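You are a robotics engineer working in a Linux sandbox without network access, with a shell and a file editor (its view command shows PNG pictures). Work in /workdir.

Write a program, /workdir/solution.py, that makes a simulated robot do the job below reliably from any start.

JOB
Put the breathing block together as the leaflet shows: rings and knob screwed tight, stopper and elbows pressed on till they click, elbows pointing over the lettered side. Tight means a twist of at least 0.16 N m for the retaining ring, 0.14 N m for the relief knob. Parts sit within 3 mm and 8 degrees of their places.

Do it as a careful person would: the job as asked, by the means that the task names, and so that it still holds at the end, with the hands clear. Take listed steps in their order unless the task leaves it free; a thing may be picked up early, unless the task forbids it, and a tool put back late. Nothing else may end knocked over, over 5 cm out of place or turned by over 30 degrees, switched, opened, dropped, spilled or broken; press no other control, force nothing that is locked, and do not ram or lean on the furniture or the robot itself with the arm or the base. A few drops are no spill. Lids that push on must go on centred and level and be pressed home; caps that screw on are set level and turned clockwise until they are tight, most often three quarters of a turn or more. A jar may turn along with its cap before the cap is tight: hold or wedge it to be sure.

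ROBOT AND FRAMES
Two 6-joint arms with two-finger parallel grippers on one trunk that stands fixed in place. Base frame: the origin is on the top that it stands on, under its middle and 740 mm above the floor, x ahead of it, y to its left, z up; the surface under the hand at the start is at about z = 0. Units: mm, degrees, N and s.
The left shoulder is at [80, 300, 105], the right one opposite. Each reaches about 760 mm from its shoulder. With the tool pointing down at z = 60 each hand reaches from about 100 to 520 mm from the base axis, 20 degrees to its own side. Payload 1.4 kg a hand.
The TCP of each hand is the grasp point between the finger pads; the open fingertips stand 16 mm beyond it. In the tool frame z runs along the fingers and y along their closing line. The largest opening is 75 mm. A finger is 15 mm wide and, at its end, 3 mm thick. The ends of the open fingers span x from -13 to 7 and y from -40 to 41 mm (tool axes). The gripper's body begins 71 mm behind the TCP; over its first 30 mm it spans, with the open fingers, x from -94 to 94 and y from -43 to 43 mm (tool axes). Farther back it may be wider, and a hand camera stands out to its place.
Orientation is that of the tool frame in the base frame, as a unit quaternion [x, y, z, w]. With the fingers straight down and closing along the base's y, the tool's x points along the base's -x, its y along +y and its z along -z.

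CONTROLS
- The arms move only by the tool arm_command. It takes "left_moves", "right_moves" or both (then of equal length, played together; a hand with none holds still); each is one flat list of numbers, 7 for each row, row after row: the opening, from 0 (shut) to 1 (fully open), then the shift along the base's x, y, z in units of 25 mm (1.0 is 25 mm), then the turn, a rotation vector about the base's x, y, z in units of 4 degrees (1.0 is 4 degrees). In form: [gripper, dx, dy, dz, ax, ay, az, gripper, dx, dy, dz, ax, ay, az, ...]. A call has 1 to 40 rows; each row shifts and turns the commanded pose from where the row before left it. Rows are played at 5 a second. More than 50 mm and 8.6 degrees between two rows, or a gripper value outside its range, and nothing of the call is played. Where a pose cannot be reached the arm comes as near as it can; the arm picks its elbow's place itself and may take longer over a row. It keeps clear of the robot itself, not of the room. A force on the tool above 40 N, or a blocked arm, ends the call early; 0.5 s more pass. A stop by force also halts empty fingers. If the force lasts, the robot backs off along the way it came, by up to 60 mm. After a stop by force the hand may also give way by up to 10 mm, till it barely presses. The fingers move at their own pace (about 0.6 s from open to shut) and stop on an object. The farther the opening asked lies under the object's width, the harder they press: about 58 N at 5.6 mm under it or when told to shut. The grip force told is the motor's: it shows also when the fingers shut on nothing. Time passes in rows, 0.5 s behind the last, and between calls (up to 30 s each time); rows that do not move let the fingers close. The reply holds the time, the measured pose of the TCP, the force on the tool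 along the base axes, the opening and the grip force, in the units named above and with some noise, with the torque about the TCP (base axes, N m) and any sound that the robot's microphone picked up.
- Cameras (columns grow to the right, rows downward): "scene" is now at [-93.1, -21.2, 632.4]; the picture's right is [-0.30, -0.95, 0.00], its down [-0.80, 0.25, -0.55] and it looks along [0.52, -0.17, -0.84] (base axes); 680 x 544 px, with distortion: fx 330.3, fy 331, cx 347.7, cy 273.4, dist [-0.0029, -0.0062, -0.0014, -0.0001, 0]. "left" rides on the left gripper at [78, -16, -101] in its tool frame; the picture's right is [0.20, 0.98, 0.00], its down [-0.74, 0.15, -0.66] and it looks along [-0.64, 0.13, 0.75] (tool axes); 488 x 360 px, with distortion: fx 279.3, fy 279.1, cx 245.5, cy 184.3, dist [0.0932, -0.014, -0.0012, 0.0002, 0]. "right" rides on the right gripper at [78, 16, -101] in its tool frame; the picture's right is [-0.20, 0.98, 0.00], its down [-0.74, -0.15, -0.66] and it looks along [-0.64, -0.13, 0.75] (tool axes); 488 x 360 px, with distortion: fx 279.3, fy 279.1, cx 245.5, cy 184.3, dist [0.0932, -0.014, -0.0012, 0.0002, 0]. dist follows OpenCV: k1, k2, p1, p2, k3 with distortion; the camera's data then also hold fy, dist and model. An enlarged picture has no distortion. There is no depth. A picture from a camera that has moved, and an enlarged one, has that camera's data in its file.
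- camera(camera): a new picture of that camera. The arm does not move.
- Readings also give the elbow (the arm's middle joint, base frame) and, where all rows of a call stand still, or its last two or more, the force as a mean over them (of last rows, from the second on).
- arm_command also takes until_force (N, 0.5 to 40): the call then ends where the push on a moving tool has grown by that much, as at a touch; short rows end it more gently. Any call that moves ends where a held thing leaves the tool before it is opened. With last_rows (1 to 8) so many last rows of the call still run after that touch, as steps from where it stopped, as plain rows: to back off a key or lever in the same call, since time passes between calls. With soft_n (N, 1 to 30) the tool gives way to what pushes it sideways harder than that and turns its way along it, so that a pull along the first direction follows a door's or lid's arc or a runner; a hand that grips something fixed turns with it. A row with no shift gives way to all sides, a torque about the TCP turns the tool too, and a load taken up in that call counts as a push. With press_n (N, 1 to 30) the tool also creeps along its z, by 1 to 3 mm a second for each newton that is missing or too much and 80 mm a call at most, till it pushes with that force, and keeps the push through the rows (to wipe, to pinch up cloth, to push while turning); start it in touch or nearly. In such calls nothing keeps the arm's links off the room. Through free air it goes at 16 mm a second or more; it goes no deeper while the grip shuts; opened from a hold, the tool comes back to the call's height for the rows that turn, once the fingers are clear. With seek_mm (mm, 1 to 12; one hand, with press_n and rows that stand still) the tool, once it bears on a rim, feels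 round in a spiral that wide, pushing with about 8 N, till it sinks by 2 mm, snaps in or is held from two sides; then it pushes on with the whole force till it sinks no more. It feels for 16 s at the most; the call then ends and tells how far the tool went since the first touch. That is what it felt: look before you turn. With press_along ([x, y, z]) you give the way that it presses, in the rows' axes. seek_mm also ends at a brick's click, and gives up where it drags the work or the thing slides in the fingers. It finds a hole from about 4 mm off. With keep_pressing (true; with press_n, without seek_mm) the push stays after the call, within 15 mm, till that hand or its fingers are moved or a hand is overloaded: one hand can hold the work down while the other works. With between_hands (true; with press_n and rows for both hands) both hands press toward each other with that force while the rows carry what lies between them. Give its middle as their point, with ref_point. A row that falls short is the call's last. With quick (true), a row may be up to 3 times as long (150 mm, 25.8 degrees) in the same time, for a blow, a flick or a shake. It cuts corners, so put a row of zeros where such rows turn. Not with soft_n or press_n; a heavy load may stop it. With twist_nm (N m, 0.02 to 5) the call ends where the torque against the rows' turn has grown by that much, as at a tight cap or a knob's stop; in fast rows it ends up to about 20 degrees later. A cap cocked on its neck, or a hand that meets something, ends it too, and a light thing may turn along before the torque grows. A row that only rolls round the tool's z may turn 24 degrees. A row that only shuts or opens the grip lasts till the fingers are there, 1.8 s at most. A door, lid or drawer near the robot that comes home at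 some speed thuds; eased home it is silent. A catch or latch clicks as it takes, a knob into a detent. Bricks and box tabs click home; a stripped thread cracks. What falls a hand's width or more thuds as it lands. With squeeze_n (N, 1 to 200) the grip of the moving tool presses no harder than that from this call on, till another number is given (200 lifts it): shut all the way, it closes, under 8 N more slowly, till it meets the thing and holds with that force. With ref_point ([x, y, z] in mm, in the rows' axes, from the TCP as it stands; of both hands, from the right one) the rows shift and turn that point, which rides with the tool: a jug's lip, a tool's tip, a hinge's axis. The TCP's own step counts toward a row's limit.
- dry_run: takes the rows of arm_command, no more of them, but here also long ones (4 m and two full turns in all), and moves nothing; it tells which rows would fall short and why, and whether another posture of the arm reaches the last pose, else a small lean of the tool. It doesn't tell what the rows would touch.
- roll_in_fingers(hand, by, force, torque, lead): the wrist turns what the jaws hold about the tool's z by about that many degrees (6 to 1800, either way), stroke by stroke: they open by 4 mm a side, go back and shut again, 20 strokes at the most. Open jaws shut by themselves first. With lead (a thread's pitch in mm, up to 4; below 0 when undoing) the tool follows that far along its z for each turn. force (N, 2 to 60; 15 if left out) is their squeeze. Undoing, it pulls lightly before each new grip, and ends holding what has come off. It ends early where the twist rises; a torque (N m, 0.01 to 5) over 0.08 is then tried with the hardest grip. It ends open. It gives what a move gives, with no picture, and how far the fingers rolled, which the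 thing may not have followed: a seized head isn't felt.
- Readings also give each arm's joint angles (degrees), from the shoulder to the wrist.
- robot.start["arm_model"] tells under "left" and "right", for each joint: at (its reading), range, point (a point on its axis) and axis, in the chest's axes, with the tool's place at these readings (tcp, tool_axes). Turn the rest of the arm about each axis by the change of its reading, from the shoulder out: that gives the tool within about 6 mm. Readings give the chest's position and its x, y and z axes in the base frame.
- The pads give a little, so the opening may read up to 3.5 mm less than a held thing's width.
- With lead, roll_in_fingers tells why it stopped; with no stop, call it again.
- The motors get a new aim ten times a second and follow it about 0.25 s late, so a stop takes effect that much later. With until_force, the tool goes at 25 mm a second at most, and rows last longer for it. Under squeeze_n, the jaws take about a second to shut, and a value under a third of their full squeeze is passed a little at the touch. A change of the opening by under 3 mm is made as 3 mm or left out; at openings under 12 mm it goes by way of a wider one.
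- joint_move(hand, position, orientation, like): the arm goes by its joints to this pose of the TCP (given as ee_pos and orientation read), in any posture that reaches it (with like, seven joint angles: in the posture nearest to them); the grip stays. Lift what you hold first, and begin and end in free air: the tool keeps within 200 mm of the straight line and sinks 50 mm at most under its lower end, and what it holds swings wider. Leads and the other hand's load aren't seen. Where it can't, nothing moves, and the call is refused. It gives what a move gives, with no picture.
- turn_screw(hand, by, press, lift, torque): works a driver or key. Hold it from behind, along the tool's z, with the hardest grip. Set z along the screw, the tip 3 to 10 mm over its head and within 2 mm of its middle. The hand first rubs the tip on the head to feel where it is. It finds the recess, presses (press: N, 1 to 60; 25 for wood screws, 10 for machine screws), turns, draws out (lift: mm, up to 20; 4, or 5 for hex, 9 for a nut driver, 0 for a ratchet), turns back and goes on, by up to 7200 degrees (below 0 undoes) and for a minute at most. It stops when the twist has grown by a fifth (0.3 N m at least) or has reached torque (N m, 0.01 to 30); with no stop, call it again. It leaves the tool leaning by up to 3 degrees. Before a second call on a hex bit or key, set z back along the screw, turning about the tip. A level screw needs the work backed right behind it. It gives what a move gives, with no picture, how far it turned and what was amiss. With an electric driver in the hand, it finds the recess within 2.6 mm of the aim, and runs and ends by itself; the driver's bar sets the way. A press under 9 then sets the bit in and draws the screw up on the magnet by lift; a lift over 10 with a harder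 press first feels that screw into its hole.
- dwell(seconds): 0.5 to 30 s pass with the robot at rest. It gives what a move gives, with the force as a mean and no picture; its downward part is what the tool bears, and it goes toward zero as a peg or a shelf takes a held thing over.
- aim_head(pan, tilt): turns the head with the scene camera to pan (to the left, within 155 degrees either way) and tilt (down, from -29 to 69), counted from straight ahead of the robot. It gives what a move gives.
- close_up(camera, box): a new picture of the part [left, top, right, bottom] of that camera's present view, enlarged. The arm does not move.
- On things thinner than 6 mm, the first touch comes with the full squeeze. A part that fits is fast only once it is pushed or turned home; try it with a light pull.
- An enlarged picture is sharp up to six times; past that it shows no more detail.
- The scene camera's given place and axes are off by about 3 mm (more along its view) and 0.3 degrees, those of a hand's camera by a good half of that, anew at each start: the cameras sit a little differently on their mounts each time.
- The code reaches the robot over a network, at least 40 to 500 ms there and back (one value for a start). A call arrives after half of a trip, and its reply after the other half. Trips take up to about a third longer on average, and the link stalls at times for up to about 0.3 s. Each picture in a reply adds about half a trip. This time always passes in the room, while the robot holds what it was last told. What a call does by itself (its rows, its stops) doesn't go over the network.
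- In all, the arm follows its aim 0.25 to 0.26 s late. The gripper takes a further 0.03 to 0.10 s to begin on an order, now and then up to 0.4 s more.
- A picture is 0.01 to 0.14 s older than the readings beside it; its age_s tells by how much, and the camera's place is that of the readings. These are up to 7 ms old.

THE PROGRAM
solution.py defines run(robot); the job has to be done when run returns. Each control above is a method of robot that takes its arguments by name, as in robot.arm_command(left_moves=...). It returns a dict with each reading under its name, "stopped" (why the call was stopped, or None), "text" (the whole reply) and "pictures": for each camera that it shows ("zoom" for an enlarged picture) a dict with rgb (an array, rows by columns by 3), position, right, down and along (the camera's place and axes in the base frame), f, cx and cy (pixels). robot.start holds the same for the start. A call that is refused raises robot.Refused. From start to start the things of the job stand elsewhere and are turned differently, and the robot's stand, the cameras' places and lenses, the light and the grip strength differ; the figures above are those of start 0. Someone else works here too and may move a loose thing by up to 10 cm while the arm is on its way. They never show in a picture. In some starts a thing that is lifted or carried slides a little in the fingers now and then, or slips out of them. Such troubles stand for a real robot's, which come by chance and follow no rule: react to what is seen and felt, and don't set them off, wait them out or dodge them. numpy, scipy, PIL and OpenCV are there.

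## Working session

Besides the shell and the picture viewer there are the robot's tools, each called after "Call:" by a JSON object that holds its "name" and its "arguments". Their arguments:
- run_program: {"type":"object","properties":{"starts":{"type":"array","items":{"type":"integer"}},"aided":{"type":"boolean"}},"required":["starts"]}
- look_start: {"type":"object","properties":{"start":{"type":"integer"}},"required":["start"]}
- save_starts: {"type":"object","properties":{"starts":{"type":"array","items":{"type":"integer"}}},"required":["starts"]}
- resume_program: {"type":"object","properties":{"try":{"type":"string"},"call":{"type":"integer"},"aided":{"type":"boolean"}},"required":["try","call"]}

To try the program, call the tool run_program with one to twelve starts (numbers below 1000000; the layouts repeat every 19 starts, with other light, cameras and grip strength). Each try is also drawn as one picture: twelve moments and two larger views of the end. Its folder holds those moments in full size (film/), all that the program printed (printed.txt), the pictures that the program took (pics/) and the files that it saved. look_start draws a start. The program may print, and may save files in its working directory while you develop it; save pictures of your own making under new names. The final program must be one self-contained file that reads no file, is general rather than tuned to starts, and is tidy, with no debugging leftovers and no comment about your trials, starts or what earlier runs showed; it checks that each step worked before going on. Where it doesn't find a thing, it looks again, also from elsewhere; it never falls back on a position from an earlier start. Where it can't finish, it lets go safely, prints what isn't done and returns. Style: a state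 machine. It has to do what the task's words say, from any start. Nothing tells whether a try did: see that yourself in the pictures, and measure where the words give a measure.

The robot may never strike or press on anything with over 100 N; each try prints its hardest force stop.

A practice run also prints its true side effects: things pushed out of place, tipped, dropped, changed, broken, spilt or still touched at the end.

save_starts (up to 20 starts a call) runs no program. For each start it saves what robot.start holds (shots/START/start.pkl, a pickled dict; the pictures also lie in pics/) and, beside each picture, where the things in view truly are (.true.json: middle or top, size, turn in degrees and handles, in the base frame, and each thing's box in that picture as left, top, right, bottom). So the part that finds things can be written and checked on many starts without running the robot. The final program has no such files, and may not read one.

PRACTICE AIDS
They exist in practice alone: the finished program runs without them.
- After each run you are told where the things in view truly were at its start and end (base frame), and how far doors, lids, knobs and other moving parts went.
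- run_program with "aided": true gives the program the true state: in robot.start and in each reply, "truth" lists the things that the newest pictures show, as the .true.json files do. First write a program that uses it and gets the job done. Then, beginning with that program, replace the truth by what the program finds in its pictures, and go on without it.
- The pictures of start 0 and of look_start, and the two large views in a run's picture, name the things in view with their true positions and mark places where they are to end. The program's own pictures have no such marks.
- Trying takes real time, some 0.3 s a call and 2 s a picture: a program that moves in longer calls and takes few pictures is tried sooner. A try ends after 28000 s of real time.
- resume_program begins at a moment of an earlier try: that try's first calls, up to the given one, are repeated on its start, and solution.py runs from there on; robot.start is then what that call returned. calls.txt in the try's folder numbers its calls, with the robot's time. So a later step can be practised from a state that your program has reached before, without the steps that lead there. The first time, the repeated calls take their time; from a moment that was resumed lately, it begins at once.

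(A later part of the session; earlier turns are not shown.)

View /workdir/tmp/ov0.png

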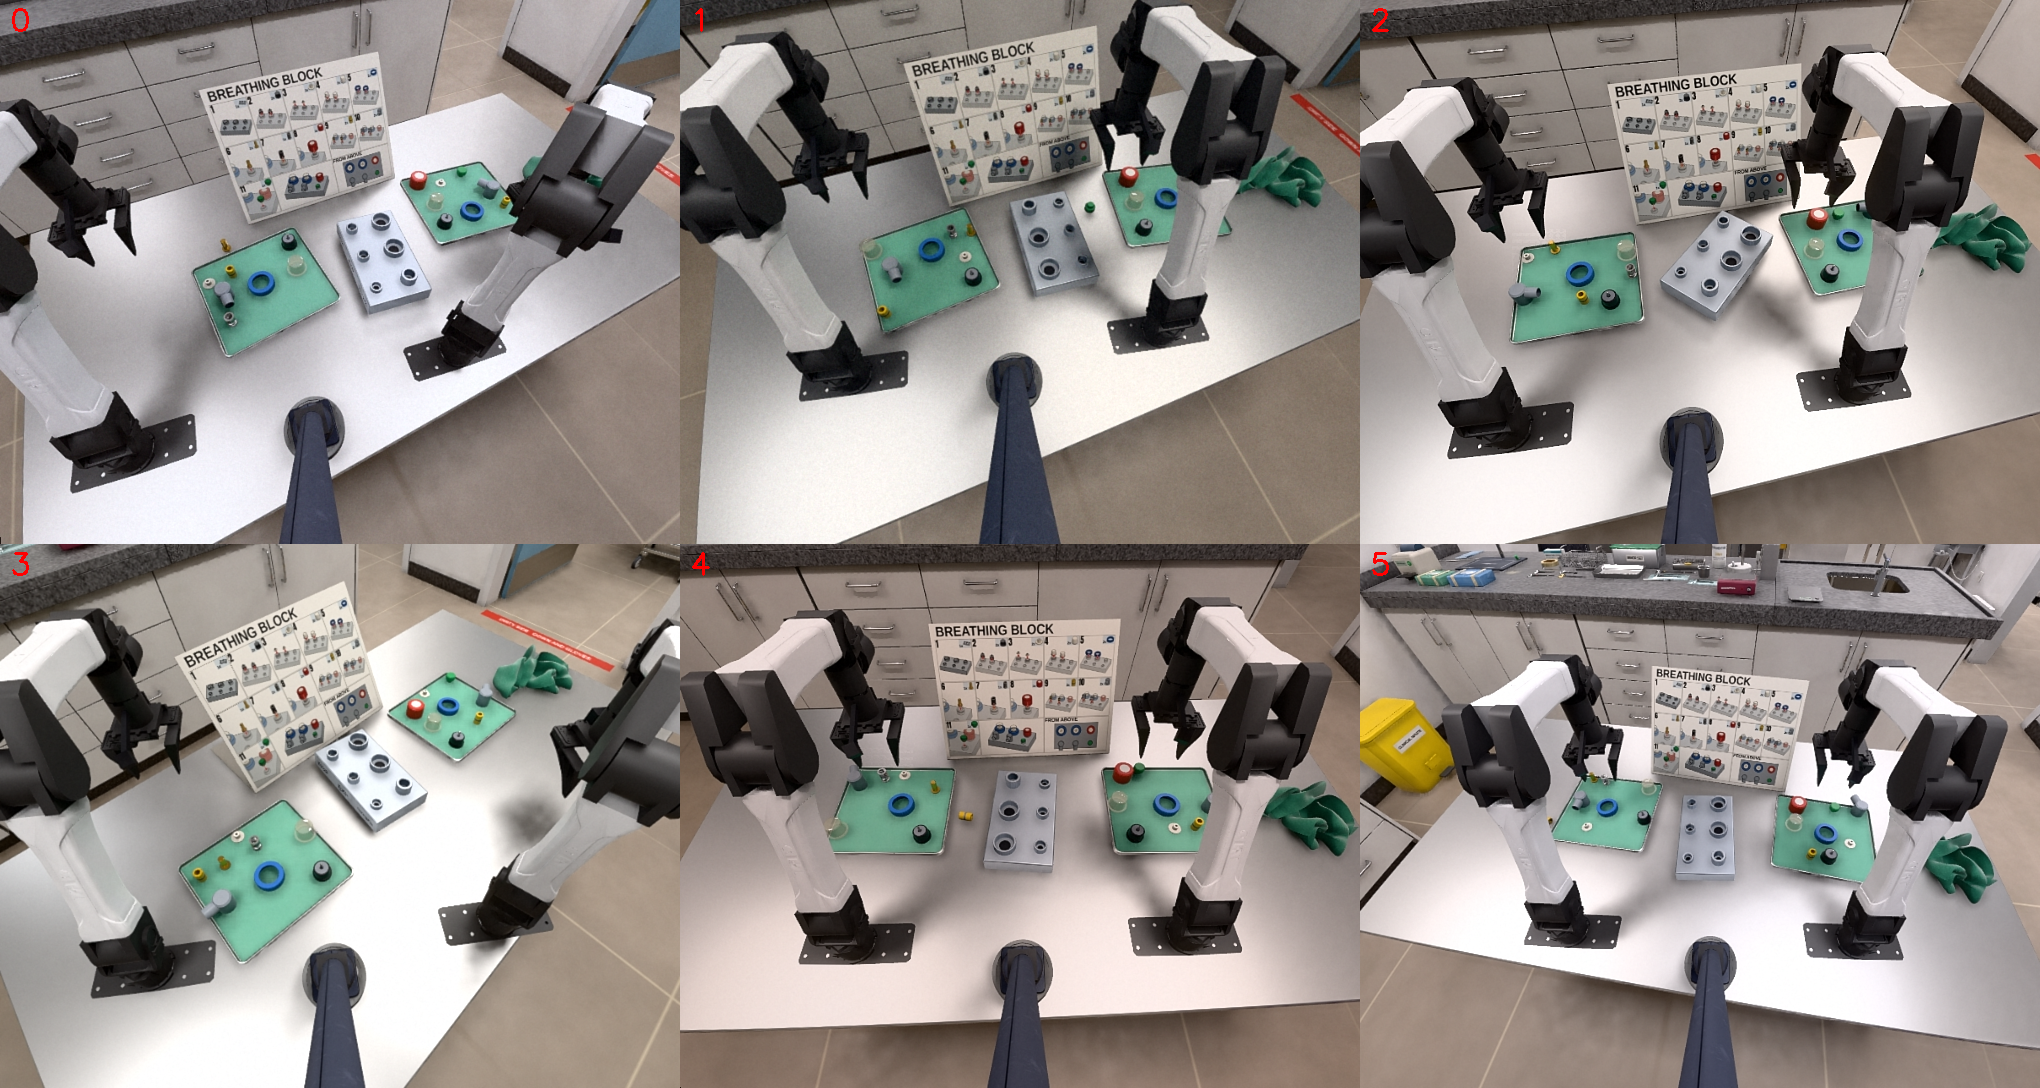

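View /workdir/tmp/ov1.png

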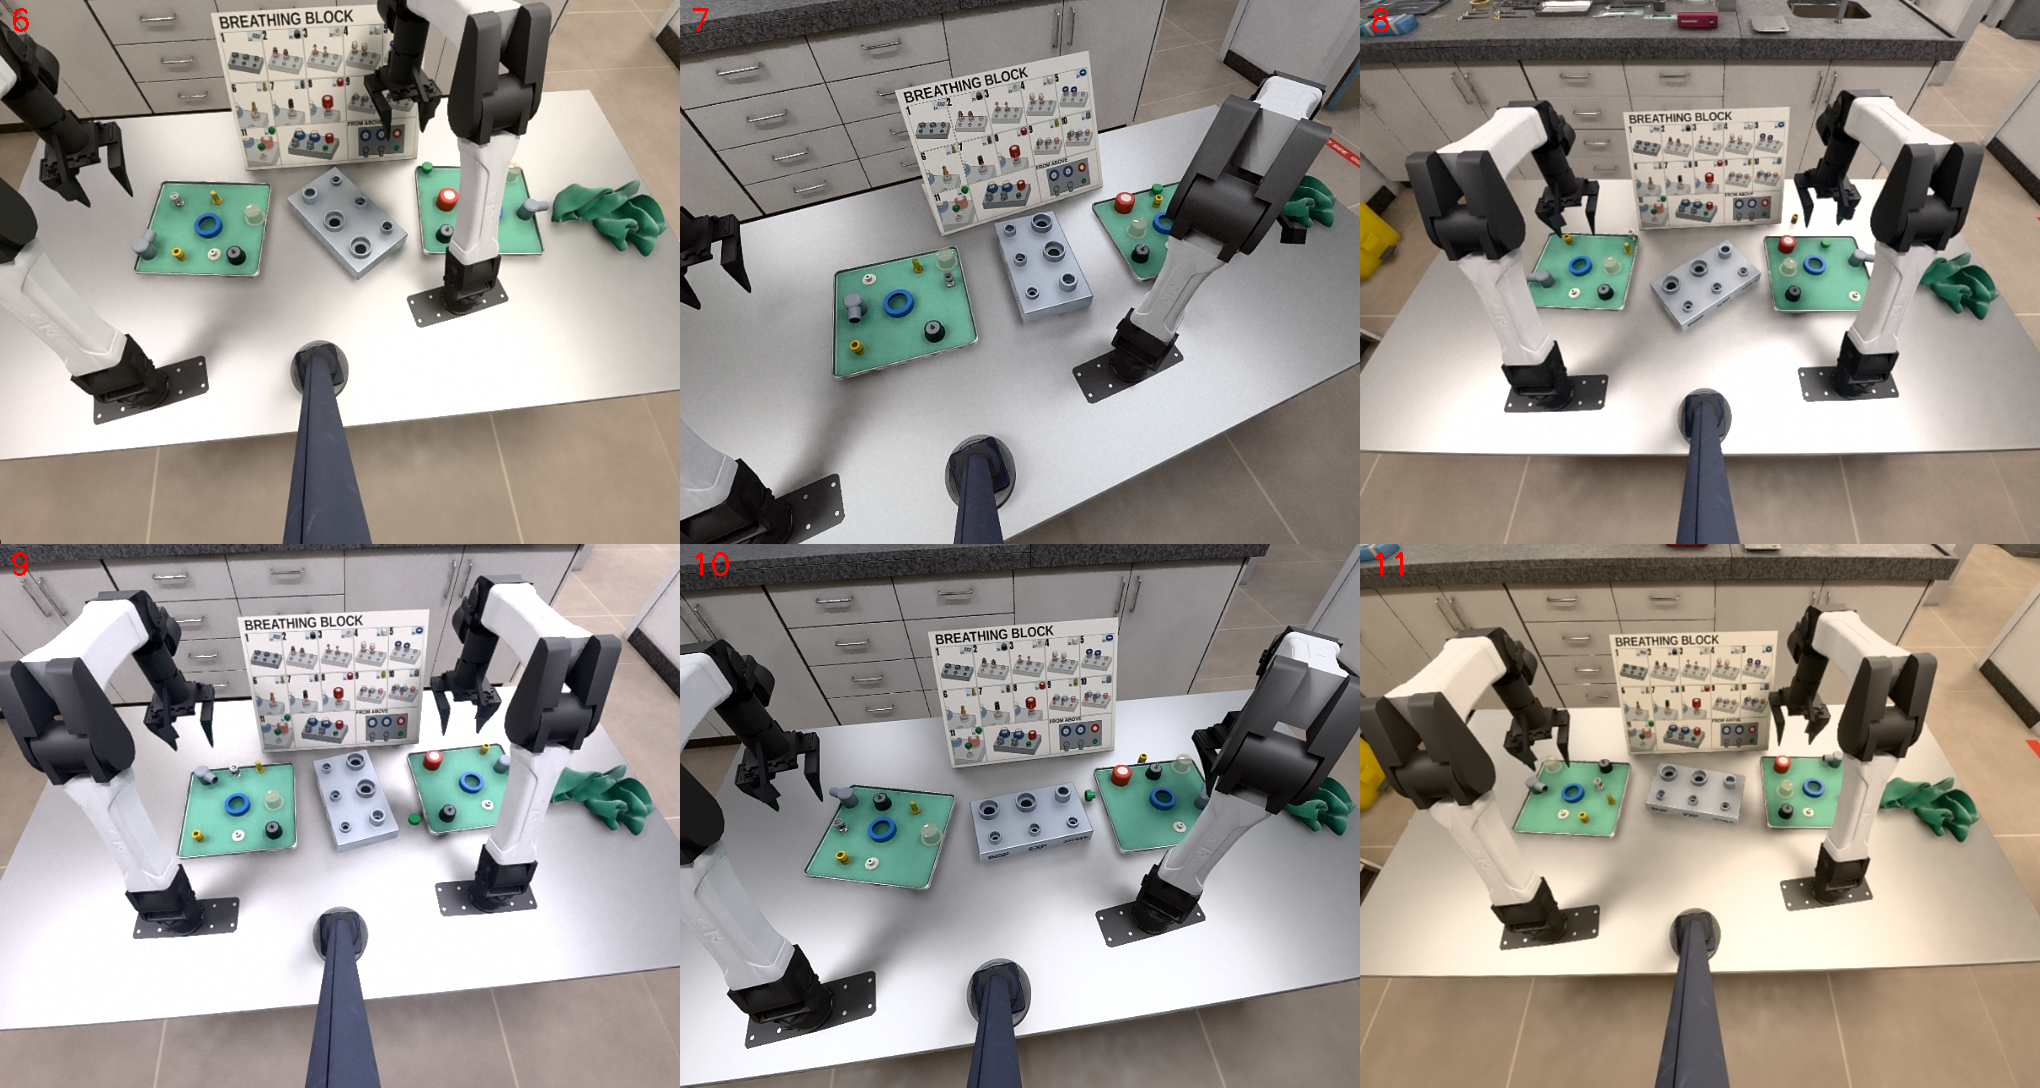

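View /workdir/tmp/ov2.png

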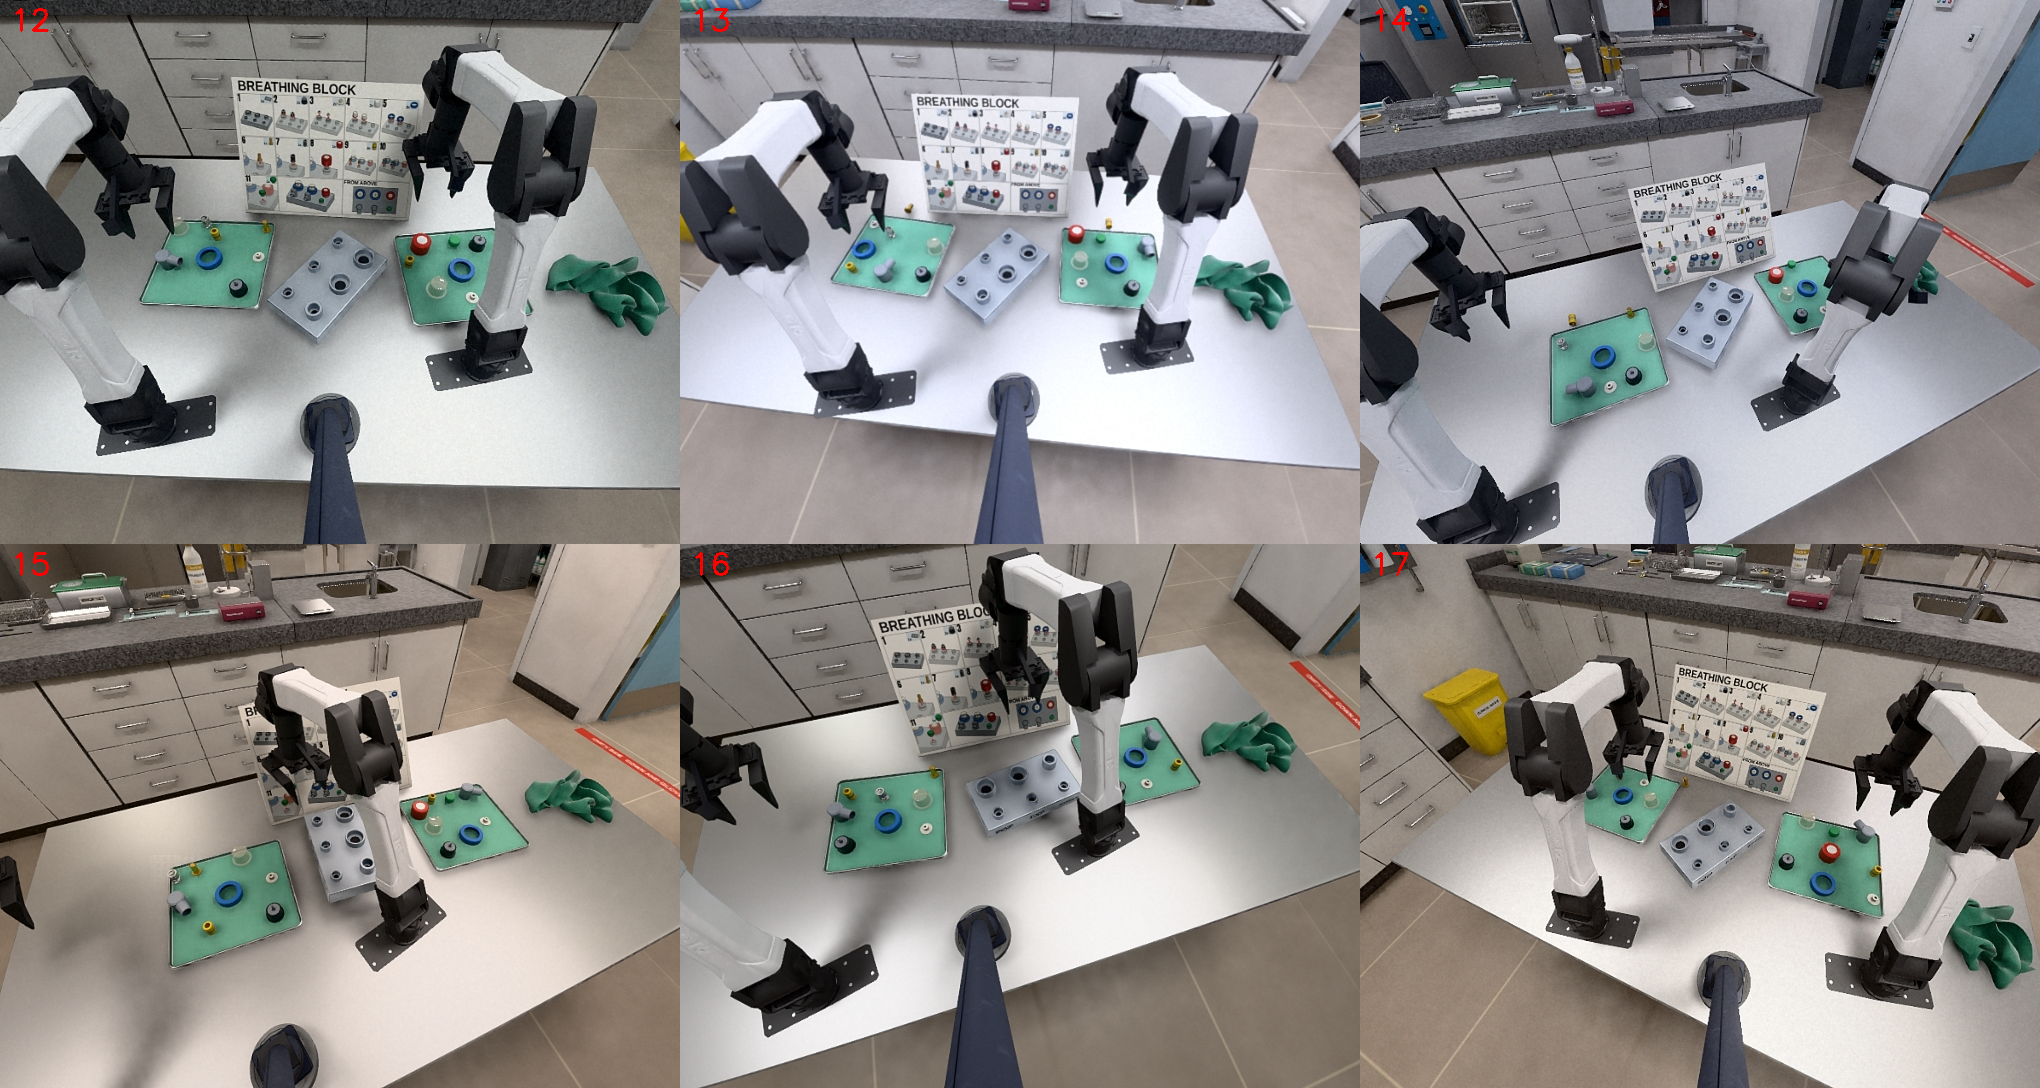

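```bash
cd /workdir; cat > solution.py <<'EOF'
import numpy as np, os, time, sys
def run(robot):
    print(os.getcwd(), os.listdir('.'), os.path.exists('/workdir/tmp'), sys.version, os.cpu_count())
    print([a for a in dir(robot) if not a.startswith('_')])
    t=time.time()
    r = robot.arm_command(right_moves=[1,0,0,0.5,0,0,0]*2)
    print(time.time()-t, r['text'], list(r.keys()), list(r['pictures'].keys()))
    t=time.time()
    r = robot.arm_command(right_moves=[1,0,1,0,0,0,0]*2)
    print(time.time()-t, r['text'], list(r['pictures'].keys()))
    t=time.time()
    r = robot.camera(camera='right')
    print(time.time()-t, r['text'], list(r.keys()), list(r['pictures'].keys()))
    t=time.time()
    r = robot.close_up(camera='right', box=[100,50,300,200])
    print(time.time()-t, r['text'], list(r.keys()), list(r['pictures'].keys()))
    print({k:(v if k!='rgb' else v.shape) for k,v in r['pictures']['zoom'].items()})
    t=time.time()
    r = robot.dry_run(right_moves=[1,12,0,0,0,0,0])
    print(time.time()-t, r)
    t=time.time()
    r = robot.dwell(seconds=1)
    print(time.time()-t, r['text'])
    t=time.time()
    r = robot.aim_head(pan=0,tilt=55)
    print(time.time()-t, r['text'], list(r['pictures'].keys()))
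    t=time.time()
    r = robot.joint_move(hand='right',position=[300,-200,200],orientation=[0,1,0,0])
    print(time.time()-t, r['text'], list(r['pictures'].keys()))
    t=time.time()
    a=np.random.rand(1000,1000); b=a@a
    print(time.time()-t)
EOF
```

```text
(no output)
```

Call:
{"name": "run_program", "arguments": {"starts": [4]}}

```text
start 4: the program crashed; ended at 5 s after 8 calls; force stops 0; side effects: none; picture: runs/003_start4/film.png
truly, at the start (base frame, mm): breathing block middle [314.0, -6.0, 31.0], turned -6.0 degrees; valve seat middle [279.0, 212.0, 29.0], turned -92.0 degrees; valve disc middle [453.0, 282.0, 14.0], turned 74.0 degrees; valve dome middle [295.0, 398.0, 27.0], turned 120.0 degrees; flow sensor middle [330.0, 123.0, 8.0], turned -12.0 degrees; valve seat middle [269.0, -248.0, 29.0], turned -91.0 degrees; valve disc middle [286.0, -340.0, 14.0], turned -68.0 degrees; valve dome middle [350.0, -222.0, 27.0], turned -113.0 degrees; flow sensor middle [287.0, -385.0, 22.0], turned -92.0 degrees; relief poppet middle [406.0, 200.0, 24.0], turned -91.0 degrees; relief spring middle [443.0, 326.0, 23.0], turned -29.0 degrees; retaining ring middle [360.0, 271.0, 16.0], turned 103.0 degrees; hose elbow middle [435.0, 388.0, 27.0], turned 113.0 degrees; retaining ring middle [345.0, -335.0, 16.0], turned -91.0 degrees; hose elbow middle [332.0, -442.0, 27.0], turned -38.0 degrees; relief knob middle [436.0, -250.0, 24.0], turned -128.0 degrees
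truly, at the end (base frame, mm): breathing block middle [314.0, -6.0, 31.0], turned -6.0 degrees; valve seat middle [279.0, 212.0, 29.0], turned -92.0 degrees; valve disc middle [453.0, 282.0, 14.0], turned 74.0 degrees; valve dome middle [295.0, 398.0, 27.0], turned 120.0 degrees; flow sensor middle [330.0, 123.0, 8.0], turned -12.0 degrees; valve seat middle [269.0, -248.0, 29.0], turned -91.0 degrees; valve disc middle [286.0, -340.0, 14.0], turned -68.0 degrees; valve dome middle [350.0, -222.0, 27.0], turned -113.0 degrees; flow sensor middle [287.0, -385.0, 22.0], turned -92.0 degrees; relief poppet middle [406.0, 200.0, 24.0], turned -91.0 degrees; relief spring middle [443.0, 326.0, 23.0], turned -29.0 degrees; retaining ring middle [360.0, 271.0, 16.0], turned 103.0 degrees; hose elbow middle [435.0, 388.0, 27.0], turned 113.0 degrees; retaining ring middle [345.0, -335.0, 16.0], turned -91.0 degrees; hose elbow middle [332.0, -442.0, 27.0], turned -38.0 degrees; relief knob middle [436.0, -250.0, 24.0], turned -128.0 degrees
l short: row 1 (row 1: joint 4 at its end (1 is at the shoulder); short by 300.0 mm and 0.0 degrees; no clear posture reaches the last pose from here)', 'right hand would fall short': 'row 1 (row 1: joint 4 at its end (1 is at the shoulder); short by 300.0 mm and 0.0 degrees; no clear posture reaches the last pose from here)', 'pictures': {}}
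2.4437248706817627 t: 3.9
left_ee_pos: [399.6, 296.6, 121.0]
left_orientation: [-0.005, 1.0, -0.004, 0.005]
left_ft_force: [-1.3, -0.8, -0.7]
left_mean force: [-0.24, -0.11, -0.19]
left_moment: [0.05, 0.0, 0.01]
left_grip_width: 74.9
left_gripper_force: 0.1
left_joint angles: [0.2, 24.5, 0.0, 75.4, 79.5, 89.5, 0.8]
left_elbow: [189.9, 299.0, 344.9]
right_ee_pos: [413.6, -245.1, 152.8]
right_orientation: [0.0, 0.999, 0.01, 0.037]
right_ft_force: [1.3, 0.0, 1.1]
right_mean force: [1.02, 0.2, 0.39]
right_moment: [0.05, -0.24, -0.01]
right_grip_width: 74.9
right_gripper_force: 0.0
right_joint angles: [7.6, 26.3, 0.0, 65.2, 84.3, 89.5, 7.7]
right_elbow: [195.9, -282.0, 342.0]
chest position: [0.1, -0.1, 105.0]
chest axes: [[1.0, 0.0, 0.0], [0.0, 1.0, 0.0], [0.0, 0.0, 1.0]]
head pan, tilt: [-1.6, 56.5]
1.6480047702789307 t: 5.0
left_ee_pos: [399.6, 296.6, 121.0]
left_orientation: [-0.005, 1.0, -0.004, 0.005]
left_ft_force: [0.1, -0.2, 0.6]
left_moment: [0.02, 0.0, -0.01]
left_grip_width: 74.9
left_gripper_force: 0.1
left_joint angles: [0.2, 24.5, 0.0, 75.4, 79.5, 89.5, 0.8]
left_elbow: [189.9, 299.0, 344.9]
right_ee_pos: [413.6, -245.1, 152.8]
right_orientation: [0.0, 0.999, 0.01, 0.037]
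right_ft_force: [1.4, 1.4, 0.5]
right_moment: [0.09, -0.24, 0.01]
right_grip_width: 74.9
right_gripper_force: 0.1
right_joint angles: [7.6, 26.3, 0.0, 65.2, 84.3, 89.5, 7.7]
right_elbow: [195.9, -282.0, 342.0]
chest position: [0.1, -0.1, 105.0]
chest axes: [[1.0, 0.0, 0.0], [0.0, 1.0, 0.0], [0.0, 0.0, 1.0]]
head pan, tilt: [0.1, 55.0] []
Traceback (most recent call last):
  File "solution.py", line 28, in run
    r = robot.joint_move(hand='right',position=[300,-200,200],orientation=[0,1,0,0])
Refused: it found no way there; nothing moved
```

```bash
cd /workdir; ls runs; cat runs/*4/printed.txt; ls runs/*4/pics; cat runs/*4/calls.txt
```

```text
002_start0
003_start4
/workdir/runs/003_start4 ['.link', 'solution.py', 'printed.txt', 'pics'] True 3.13.15 (main, Aug  5 2026, 12:25:43) [GCC 15.3.0] 2
['Refused', 'start']
1.5268235206604004 t: 1.0
left_ee_pos: [399.6, 296.6, 121.0]
left_orientation: [-0.005, 1.0, -0.004, 0.005]
left_ft_force: [0.4, -0.1, -1.0]
left_moment: [-0.02, 0.01, -0.02]
left_grip_width: 74.9
left_gripper_force: 0.1
left_joint angles: [0.2, 24.5, 0.0, 75.4, 79.5, 89.5, 0.8]
left_elbow: [189.9, 299.0, 344.9]
right_ee_pos: [412.7, -296.4, 153.3]
right_orientation: [0.004, 0.999, 0.004, 0.034]
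right_ft_force: [-4.8, -0.3, -2.2]
right_moment: [0.0, -0.23, -0.01]
right_grip_width: 74.9
right_gripper_force: 0.0
right_joint angles: [0.3, 25.4, 0.0, 66.3, 84.3, 89.6, 0.7]
right_elbow: [193.0, -299.1, 343.0]
right joints allow a turn about the tool's z of: [120.0, -120.0]
chest position: [0.1, -0.1, 105.0]
chest axes: [[1.0, 0.0, 0.0], [0.0, 1.0, 0.0], [0.0, 0.0, 1.0]]
head pan, tilt: [-1.6, 56.5] ['stopped', 'text', 't', 'left_ee_pos', 'left_orientation', 'left_ft_force', 'left_moment', 'left_grip_width', 'left_gripper_force', 'left_joint angles', 'left_elbow', 'right_ee_pos', 'right_orientation', 'right_ft_force', 'right_moment', 'right_grip_width', 'right_gripper_force', 'right_joint angles', 'right_elbow', "right joints allow a turn about the tool's z of", 'chest position', 'chest axes', 'head pan, tilt', 'pictures'] []
1.5702769756317139 t: 2.0
left_ee_pos: [399.6, 296.6, 121.0]
left_orientation: [-0.005, 1.0, -0.004, 0.005]
left_ft_force: [-0.3, 0.4, -0.1]
left_moment: [0.0, 0.02, 0.02]
left_grip_width: 74.9
left_gripper_force: 0.2
left_joint angles: [0.2, 24.5, 0.0, 75.4, 79.5, 89.5, 0.8]
left_elbow: [189.9, 299.0, 344.9]
right_ee_pos: [414.2, -245.9, 153.1]
right_orientation: [-0.005, 0.999, 0.01, 0.037]
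right_ft_force: [0.5, 0.8, -0.1]
right_moment: [0.01, -0.28, 0.03]
right_grip_width: 74.9
right_gripper_force: 0.2
right_joint angles: [7.6, 26.3, 0.0, 65.0, 84.3, 89.5, 7.0]
right_elbow: [195.9, -282.0, 342.0]
right joints allow a turn about the tool's z of: [110.0, 0.0]
chest position: [0.1, -0.1, 105.0]
chest axes: [[1.0, 0.0, 0.0], [0.0, 1.0, 0.0], [0.0, 0.0, 1.0]]
head pan, tilt: [-1.6, 56.5] []
0.7170336246490479 taken ['stopped', 'text', 'taken', 'pictures'] ['right']
0.7217602729797363 2.45 times; it has an f, cx and cy of its own ['stopped', 'text', '2.45 times; it has an f, cx and cy of its own', 'pictures'] ['zoom']
{'position': array([ 328.7, -230.5,  248. ]), 'right': array([0.2003, 0.9792, 0.0322]), 'down': array([ 0.6898, -0.1643,  0.705 ]), 'along': array([ 0.6957, -0.119 , -0.7084]), 'f': 683.4, 'cx': 351.5, 'cy': 321.1, 'age_s': 0.022, 'rgb': (360, 488, 3)}
0.23317646980285645 {'stopped': None, 'text': 'right hand would fall short: row 1 (row 1: joint 4 at its end (1 is at the shoulder); short by 300.0 mm and 0.0 degrees; no clear posture reaches the last pose from here)', 'right hand would fall short': 'row 1 (row 1: joint 4 at its end (1 is at the shoulder); short by 300.0 mm and 0.0 degrees; no clear posture reaches the last pose from here)', 'pictures': {}}
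2.4437248706817627 t: 3.9
left_ee_pos: [399.6, 296.6, 121.0]
left_orientation: [-0.005, 1.0, -0.004, 0.005]
left_ft_force: [-1.3, -0.8, -0.7]
left_mean force: [-0.24, -0.11, -0.19]
left_moment: [0.05, 0.0, 0.01]
left_grip_width: 74.9
left_gripper_force: 0.1
left_joint angles: [0.2, 24.5, 0.0, 75.4, 79.5, 89.5, 0.8]
left_elbow: [189.9, 299.0, 344.9]
right_ee_pos: [413.6, -245.1, 152.8]
right_orientation: [0.0, 0.999, 0.01, 0.037]
right_ft_force: [1.3, 0.0, 1.1]
right_mean force: [1.02, 0.2, 0.39]
right_moment: [0.05, -0.24, -0.01]
right_grip_width: 74.9
right_gripper_force: 0.0
right_joint angles: [7.6, 26.3, 0.0, 65.2, 84.3, 89.5, 7.7]
right_elbow: [195.9, -282.0, 342.0]
chest position: [0.1, -0.1, 105.0]
chest axes: [[1.0, 0.0, 0.0], [0.0, 1.0, 0.0], [0.0, 0.0, 1.0]]
head pan, tilt: [-1.6, 56.5]
1.6480047702789307 t: 5.0
left_ee_pos: [399.6, 296.6, 121.0]
left_orientation: [-0.005, 1.0, -0.004, 0.005]
left_ft_force: [0.1, -0.2, 0.6]
left_moment: [0.02, 0.0, -0.01]
left_grip_width: 74.9
left_gripper_force: 0.1
left_joint angles: [0.2, 24.5, 0.0, 75.4, 79.5, 89.5, 0.8]
left_elbow: [189.9, 299.0, 344.9]
right_ee_pos: [413.6, -245.1, 152.8]
right_orientation: [0.0, 0.999, 0.01, 0.037]
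right_ft_force: [1.4, 1.4, 0.5]
right_moment: [0.09, -0.24, 0.01]
right_grip_width: 74.9
right_gripper_force: 0.1
right_joint angles: [7.6, 26.3, 0.0, 65.2, 84.3, 89.5, 7.7]
right_elbow: [195.9, -282.0, 342.0]
chest position: [0.1, -0.1, 105.0]
chest axes: [[1.0, 0.0, 0.0], [0.0, 1.0, 0.0], [0.0, 0.0, 1.0]]
head pan, tilt: [0.1, 55.0] []
Traceback (most recent call last):
  File "solution.py", line 28, in run
    r = robot.joint_move(hand='right',position=[300,-200,200],orientation=[0,1,0,0])
Refused: it found no way there; nothing moved
000_left.json
000_left.png
000_right.json
000_right.png
000_scene.json
000_scene.png
003_right.json
003_right.png
004_zoom.json
004_zoom.png
1 1.0 s arm_command
2 2.0 s arm_command
3 2.1 s camera
4 2.2 s close_up
5 2.3 s dry_run
6 3.9 s dwell
7 5.0 s aim_head
```

```bash
cd /workdir; mkdir -p dev; cat > dev/kin.py <<'EOF'
import numpy as np
from scipy.spatial.transform import Rotation as Rot
def rv(v): return Rot.from_rotvec(np.radians(v)).as_matrix()
def logr(R): return np.degrees(Rot.from_matrix(R).as_rotvec())
IDX=[0,1,3,4,5,6]
class Kin:
    def __init__(s, start, hand):
        m=start['arm_model'][hand]
        c=np.array([0,0,105.0])
        s.q0=np.array(m['at'])[IDX]; s.P=np.array(m['point'])[IDX]+c
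        A=np.array(m['axis'])[IDX]; s.A=A/np.linalg.norm(A,axis=1)[:,None]
        s.p0=np.array(m['tcp'])+c
        U,_,V=np.linalg.svd(np.array(m['tool_axes']).T); s.R0=U@V
        s.lim=np.array(m['range'])[IDX]
    def fk(s,q,jac=False):
        R=np.eye(3); t=np.zeros(3); ax=[];pt=[]
        for i in range(6):
            a=R@s.A[i]; p=R@s.P[i]+t; ax.append(a); pt.append(p)
            Q=rv(a*(q[i]-s.q0[i])); R=Q@R; t=Q@(t-p)+p
        p=R@s.p0+t; R=R@s.R0
        if not jac: return p,R
        J=np.array([np.r_[np.cross(a,p-o)*np.pi/180,a] for a,o in zip(ax,pt)]).T
        return p,R,J
    def ik(s,p,R,q):
        q=np.array(q,float)
        for _ in range(30):
            a,B,J=s.fk(q,True); e=np.r_[p-a,logr(R@B.T)]
            if np.abs(e).max()<1e-4: break
            d=np.linalg.solve(J,e); q+=d*min(1,15/np.abs(d).max())
        return q
def pose(r,h): return np.array(r[h+'_ee_pos']),Rot.from_quat(r[h+'_orientation']).as_matrix()
def joints(r,h): return np.array(r[h+'_joint angles'])[IDX]
EOF
cat > solution.py <<'EOF'
import sys; sys.path.insert(0,'/workdir/dev')
from kin import *
import pickle
np.set_printoptions(precision=2,suppress=True,linewidth=200)
def run(robot):
    h='right'; K=Kin(robot.start,h)
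    p,R=pose(robot.start,h); q=joints(robot.start,h)
    def step(d,w=(0,0,0),n=1,hold=0,**kw):
        nonlocal p,R,q
        d=np.array(d,float); w=np.array(w,float)
        r=robot.arm_command(right_moves=list(np.r_[1,d/25/n,w/4/n])*n+[1,0,0,0,0,0,0]*hold,**kw)
        p=p+d; R=rv(w)@R; q=K.ik(p,R,q)
        pm,Rm=pose(r,h); qm=K.ik(pm,Rm,q)
        print(r['t'],d,w,'dp',pm-p,'dR',logr(Rm@R.T),'q',qm,'lag',q-qm,'F',r['right_ft_force'],r['right_moment'],r['stopped'])
    step([-60,100,-30],n=4)
    for i in range(3): step([0,0,0])
    for ax in range(3):
        for s in [1]*5+[-1]*10+[1]*5:
            step(np.eye(3)[ax]*s*2)
    step([0,0,0],hold=10)
    for ax in range(3):
        for s in [1]*5+[-1]*10+[1]*5:
            step([0,0,0],np.eye(3)[ax]*s*1)
    step([0,0,0],hold=10)
EOF
```

```text
(no output)
```

Call:
{"name": "run_program", "arguments": {"starts": [4]}}

```text
start 4: the program ran to its end; ended at 106 s after 126 calls; force stops 0; side effects: none; picture: runs/004_start4/film.png
truly, at the start (base frame, mm): breathing block middle [314.0, -6.0, 31.0], turned -6.0 degrees; valve seat middle [279.0, 212.0, 29.0], turned -92.0 degrees; valve disc middle [453.0, 282.0, 14.0], turned 74.0 degrees; valve dome middle [295.0, 398.0, 27.0], turned 120.0 degrees; flow sensor middle [330.0, 123.0, 8.0], turned -12.0 degrees; valve seat middle [269.0, -248.0, 29.0], turned -91.0 degrees; valve disc middle [286.0, -340.0, 14.0], turned -68.0 degrees; valve dome middle [350.0, -222.0, 27.0], turned -113.0 degrees; flow sensor middle [287.0, -385.0, 22.0], turned -92.0 degrees; relief poppet middle [406.0, 200.0, 24.0], turned -91.0 degrees; relief spring middle [443.0, 326.0, 23.0], turned -29.0 degrees; retaining ring middle [360.0, 271.0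, 16.0], turned 103.0 degrees; hose elbow middle [435.0, 388.0, 27.0], turned 113.0 degrees; retaining ring middle [345.0, -335.0, 16.0], turned -91.0 degrees; hose elbow middle [332.0, -442.0, 27.0], turned -38.0 degrees; relief knob middle [436.0, -250.0, 24.0], turned -128.0 degrees
truly, at the end (base frame, mm): breathing block middle [314.0, -6.0, 31.0], turned -6.0 degrees; valve seat middle [279.0, 212.0, 29.0], turned -92.0 degrees; valve disc middle [453.0, 282.0, 14.0], turned 74.0 degrees; valve dome middle [295.0, 398.0, 27.0], turned 120.0 degrees; flow sensor middle [330.0, 123.0, 8.0], turned -12.0 degrees; valve seat middle [269.0, -248.0, 29.0], turned -91.0 degrees; valve disc middle [286.0, -340.0, 14.0], turned -68.0 degrees; valve dome middle [350.0, -222.0, 27.0], turned -113.0 degrees; flow sensor middle [287.0, -385.0, 22.0], turned -92.0 degrees; relief poppet middle [406.0, 200.0, 24.0], turned -91.0 degrees; relief spring middle [443.0, 326.0, 23.0], turned -29.0 degrees; retaining ring middle [360.0, 271.0, 16.0], turned 103.0 degrees; hose elbow middle [435.0, 388.0, 27.0], turned 113.0 degrees; retaining ring middle [345.0, -335.0, 16.0], turned -91.0 degrees; hose elbow middle [332.0, -442.0, 27.0], turned -38.0 degrees; relief knob middle [436.0, -250.0, 24.0], turned -128.0 degrees
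56 71.12 90.02 16.48] lag [-0.05  0.01  0.14  0.15 -0.21  0.67] F [-1.5, 0.1, -1.1] [0.02, -0.02, 0.06] None
95.0 [0. 0. 0.] [-0. -0. -1.] dp [ 1.3 -0.5  0.2] dR [-0.12 -0.23  0.8 ] q [17.62 14.55 93.55 71.18 89.99 17.27] lag [-0.04 -0.1   0.22  0.07 -0.17  0.76] F [-3.4, -0.8, -0.9] [0.01, -0.05, 0.03] None
95.8 [0. 0. 0.] [-0. -0. -1.] dp [ 0.7 -0.2 -0.5] dR [-0.23 -0.11  0.77] q [17.61 14.53 93.74 71.15 90.07 18.29] lag [-0.15 -0.15  0.09  0.09 -0.25  0.62] F [1.9, 1.3, 0.6] [-0.01, 0.02, 0.02] None
96.6 [0. 0. 0.] [-0. -0. -1.] dp [ 0.  -1.3 -0.4] dR [-0.11  0.01  0.74] q [17.27 14.33 94.   71.17 89.93 18.99] lag [ 0.07 -0.   -0.09  0.05 -0.1   0.81] F [3.7, 1.9, 0.3] [-0.01, 0.0, 0.03] None
97.3 [0. 0. 0.] [-0. -0. -1.] dp [ 0.  -0.7 -0.7] dR [-0.22  0.01  0.71] q [17.3  14.35 94.04 71.14 90.04 20.04] lag [-0.07 -0.08 -0.06  0.06 -0.2   0.64] F [-1.6, -0.6, -0.7] [-0.02, -0.04, -0.02] None
98.2 [0. 0. 0.] [-0. -0. -1.] dp [ 0.8 -1.8 -0.6] dR [-0.22 -0.1   0.79] q [16.98 14.29 94.08 71.06 90.08 20.65] lag [ 0.12 -0.08 -0.01  0.12 -0.23  0.91] F [1.7, 1.5, 0.1] [-0.03, -0.01, 0.04] None
99.0 [0. 0. 0.] [-0. -0. -1.] dp [ 0.7  0.1 -0.5] dR [-0.1   0.02  0.64] q [17.09 14.38 93.95 71.16 89.94 21.9 ] lag [-0.1  -0.25  0.19  0.01 -0.08  0.54] F [0.8, 0.2, 0.2] [0.0, 0.01, 0.04] None
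99.8 [0. 0. 0.] [0. 0. 1.] dp [ 1.   0.4 -0.4] dR [-0.1   0.02 -0.36] q [17.12 14.46 93.83 71.2  89.94 21.94] lag [-0.02 -0.26  0.24 -0.02 -0.09 -0.37] F [-1.8, -0.5, -0.6] [-0.02, 0.0, 0.0] None
100.6 [0. 0. 0.] [0. 0. 1.] dp [ 0.8  0.1 -0.2] dR [-0.22 -0.1  -0.44] q [17.27 14.39 93.86 71.18 90.08 21.16] lag [-0.04 -0.12  0.13  0.02 -0.24 -0.48] F [1.5, 0.6, -0.1] [-0.01, -0.03, -0.03] None
101.4 [0. 0. 0.] [0. 0. 1.] dp [ 0.8  0.  -0.5] dR [-0.11 -0.1  -0.86] q [17.26 14.39 93.93 71.07 89.97 20.58] lag [ 0.08 -0.06 -0.02  0.15 -0.14 -0.79] F [-1.0, -0.7, -1.1] [-0.01, -0.01, -0.05] None
102.2 [0. 0. 0.] [0. 0. 1.] dp [ 0.6 -0.1 -0.5] dR [-0.22 -0.11 -0.61] q [17.46 14.45 93.85 71.12 90.07 19.52] lag [-0.   -0.06 -0.02  0.11 -0.25 -0.61] F [-1.4, -1.2, -0.4] [-0.05, -0.02, -0.06] None
103.0 [0. 0. 0.] [0. 0. 1.] dp [ 0.5 -1.6 -0.5] dR [-0.11 -0.11 -0.69] q [17.28 14.34 93.98 71.06 89.96 18.43] lag [ 0.3   0.1  -0.22  0.19 -0.14 -0.39] F [-0.6, 0.6, -1.4] [-0.02, -0.01, -0.02] None
105.8 [0. 0. 0.] [0. 0. 0.] dp [ 0.5 -1.6 -0.5] dR [-0.11 -0.11 -0.57] q [17.3  14.35 93.97 71.06 89.96 18.32] lag [ 0.28  0.09 -0.21  0.19 -0.14 -0.29] F [-0.5, 0.1, -1.3] [-0.01, -0.01, -0.01] None
```

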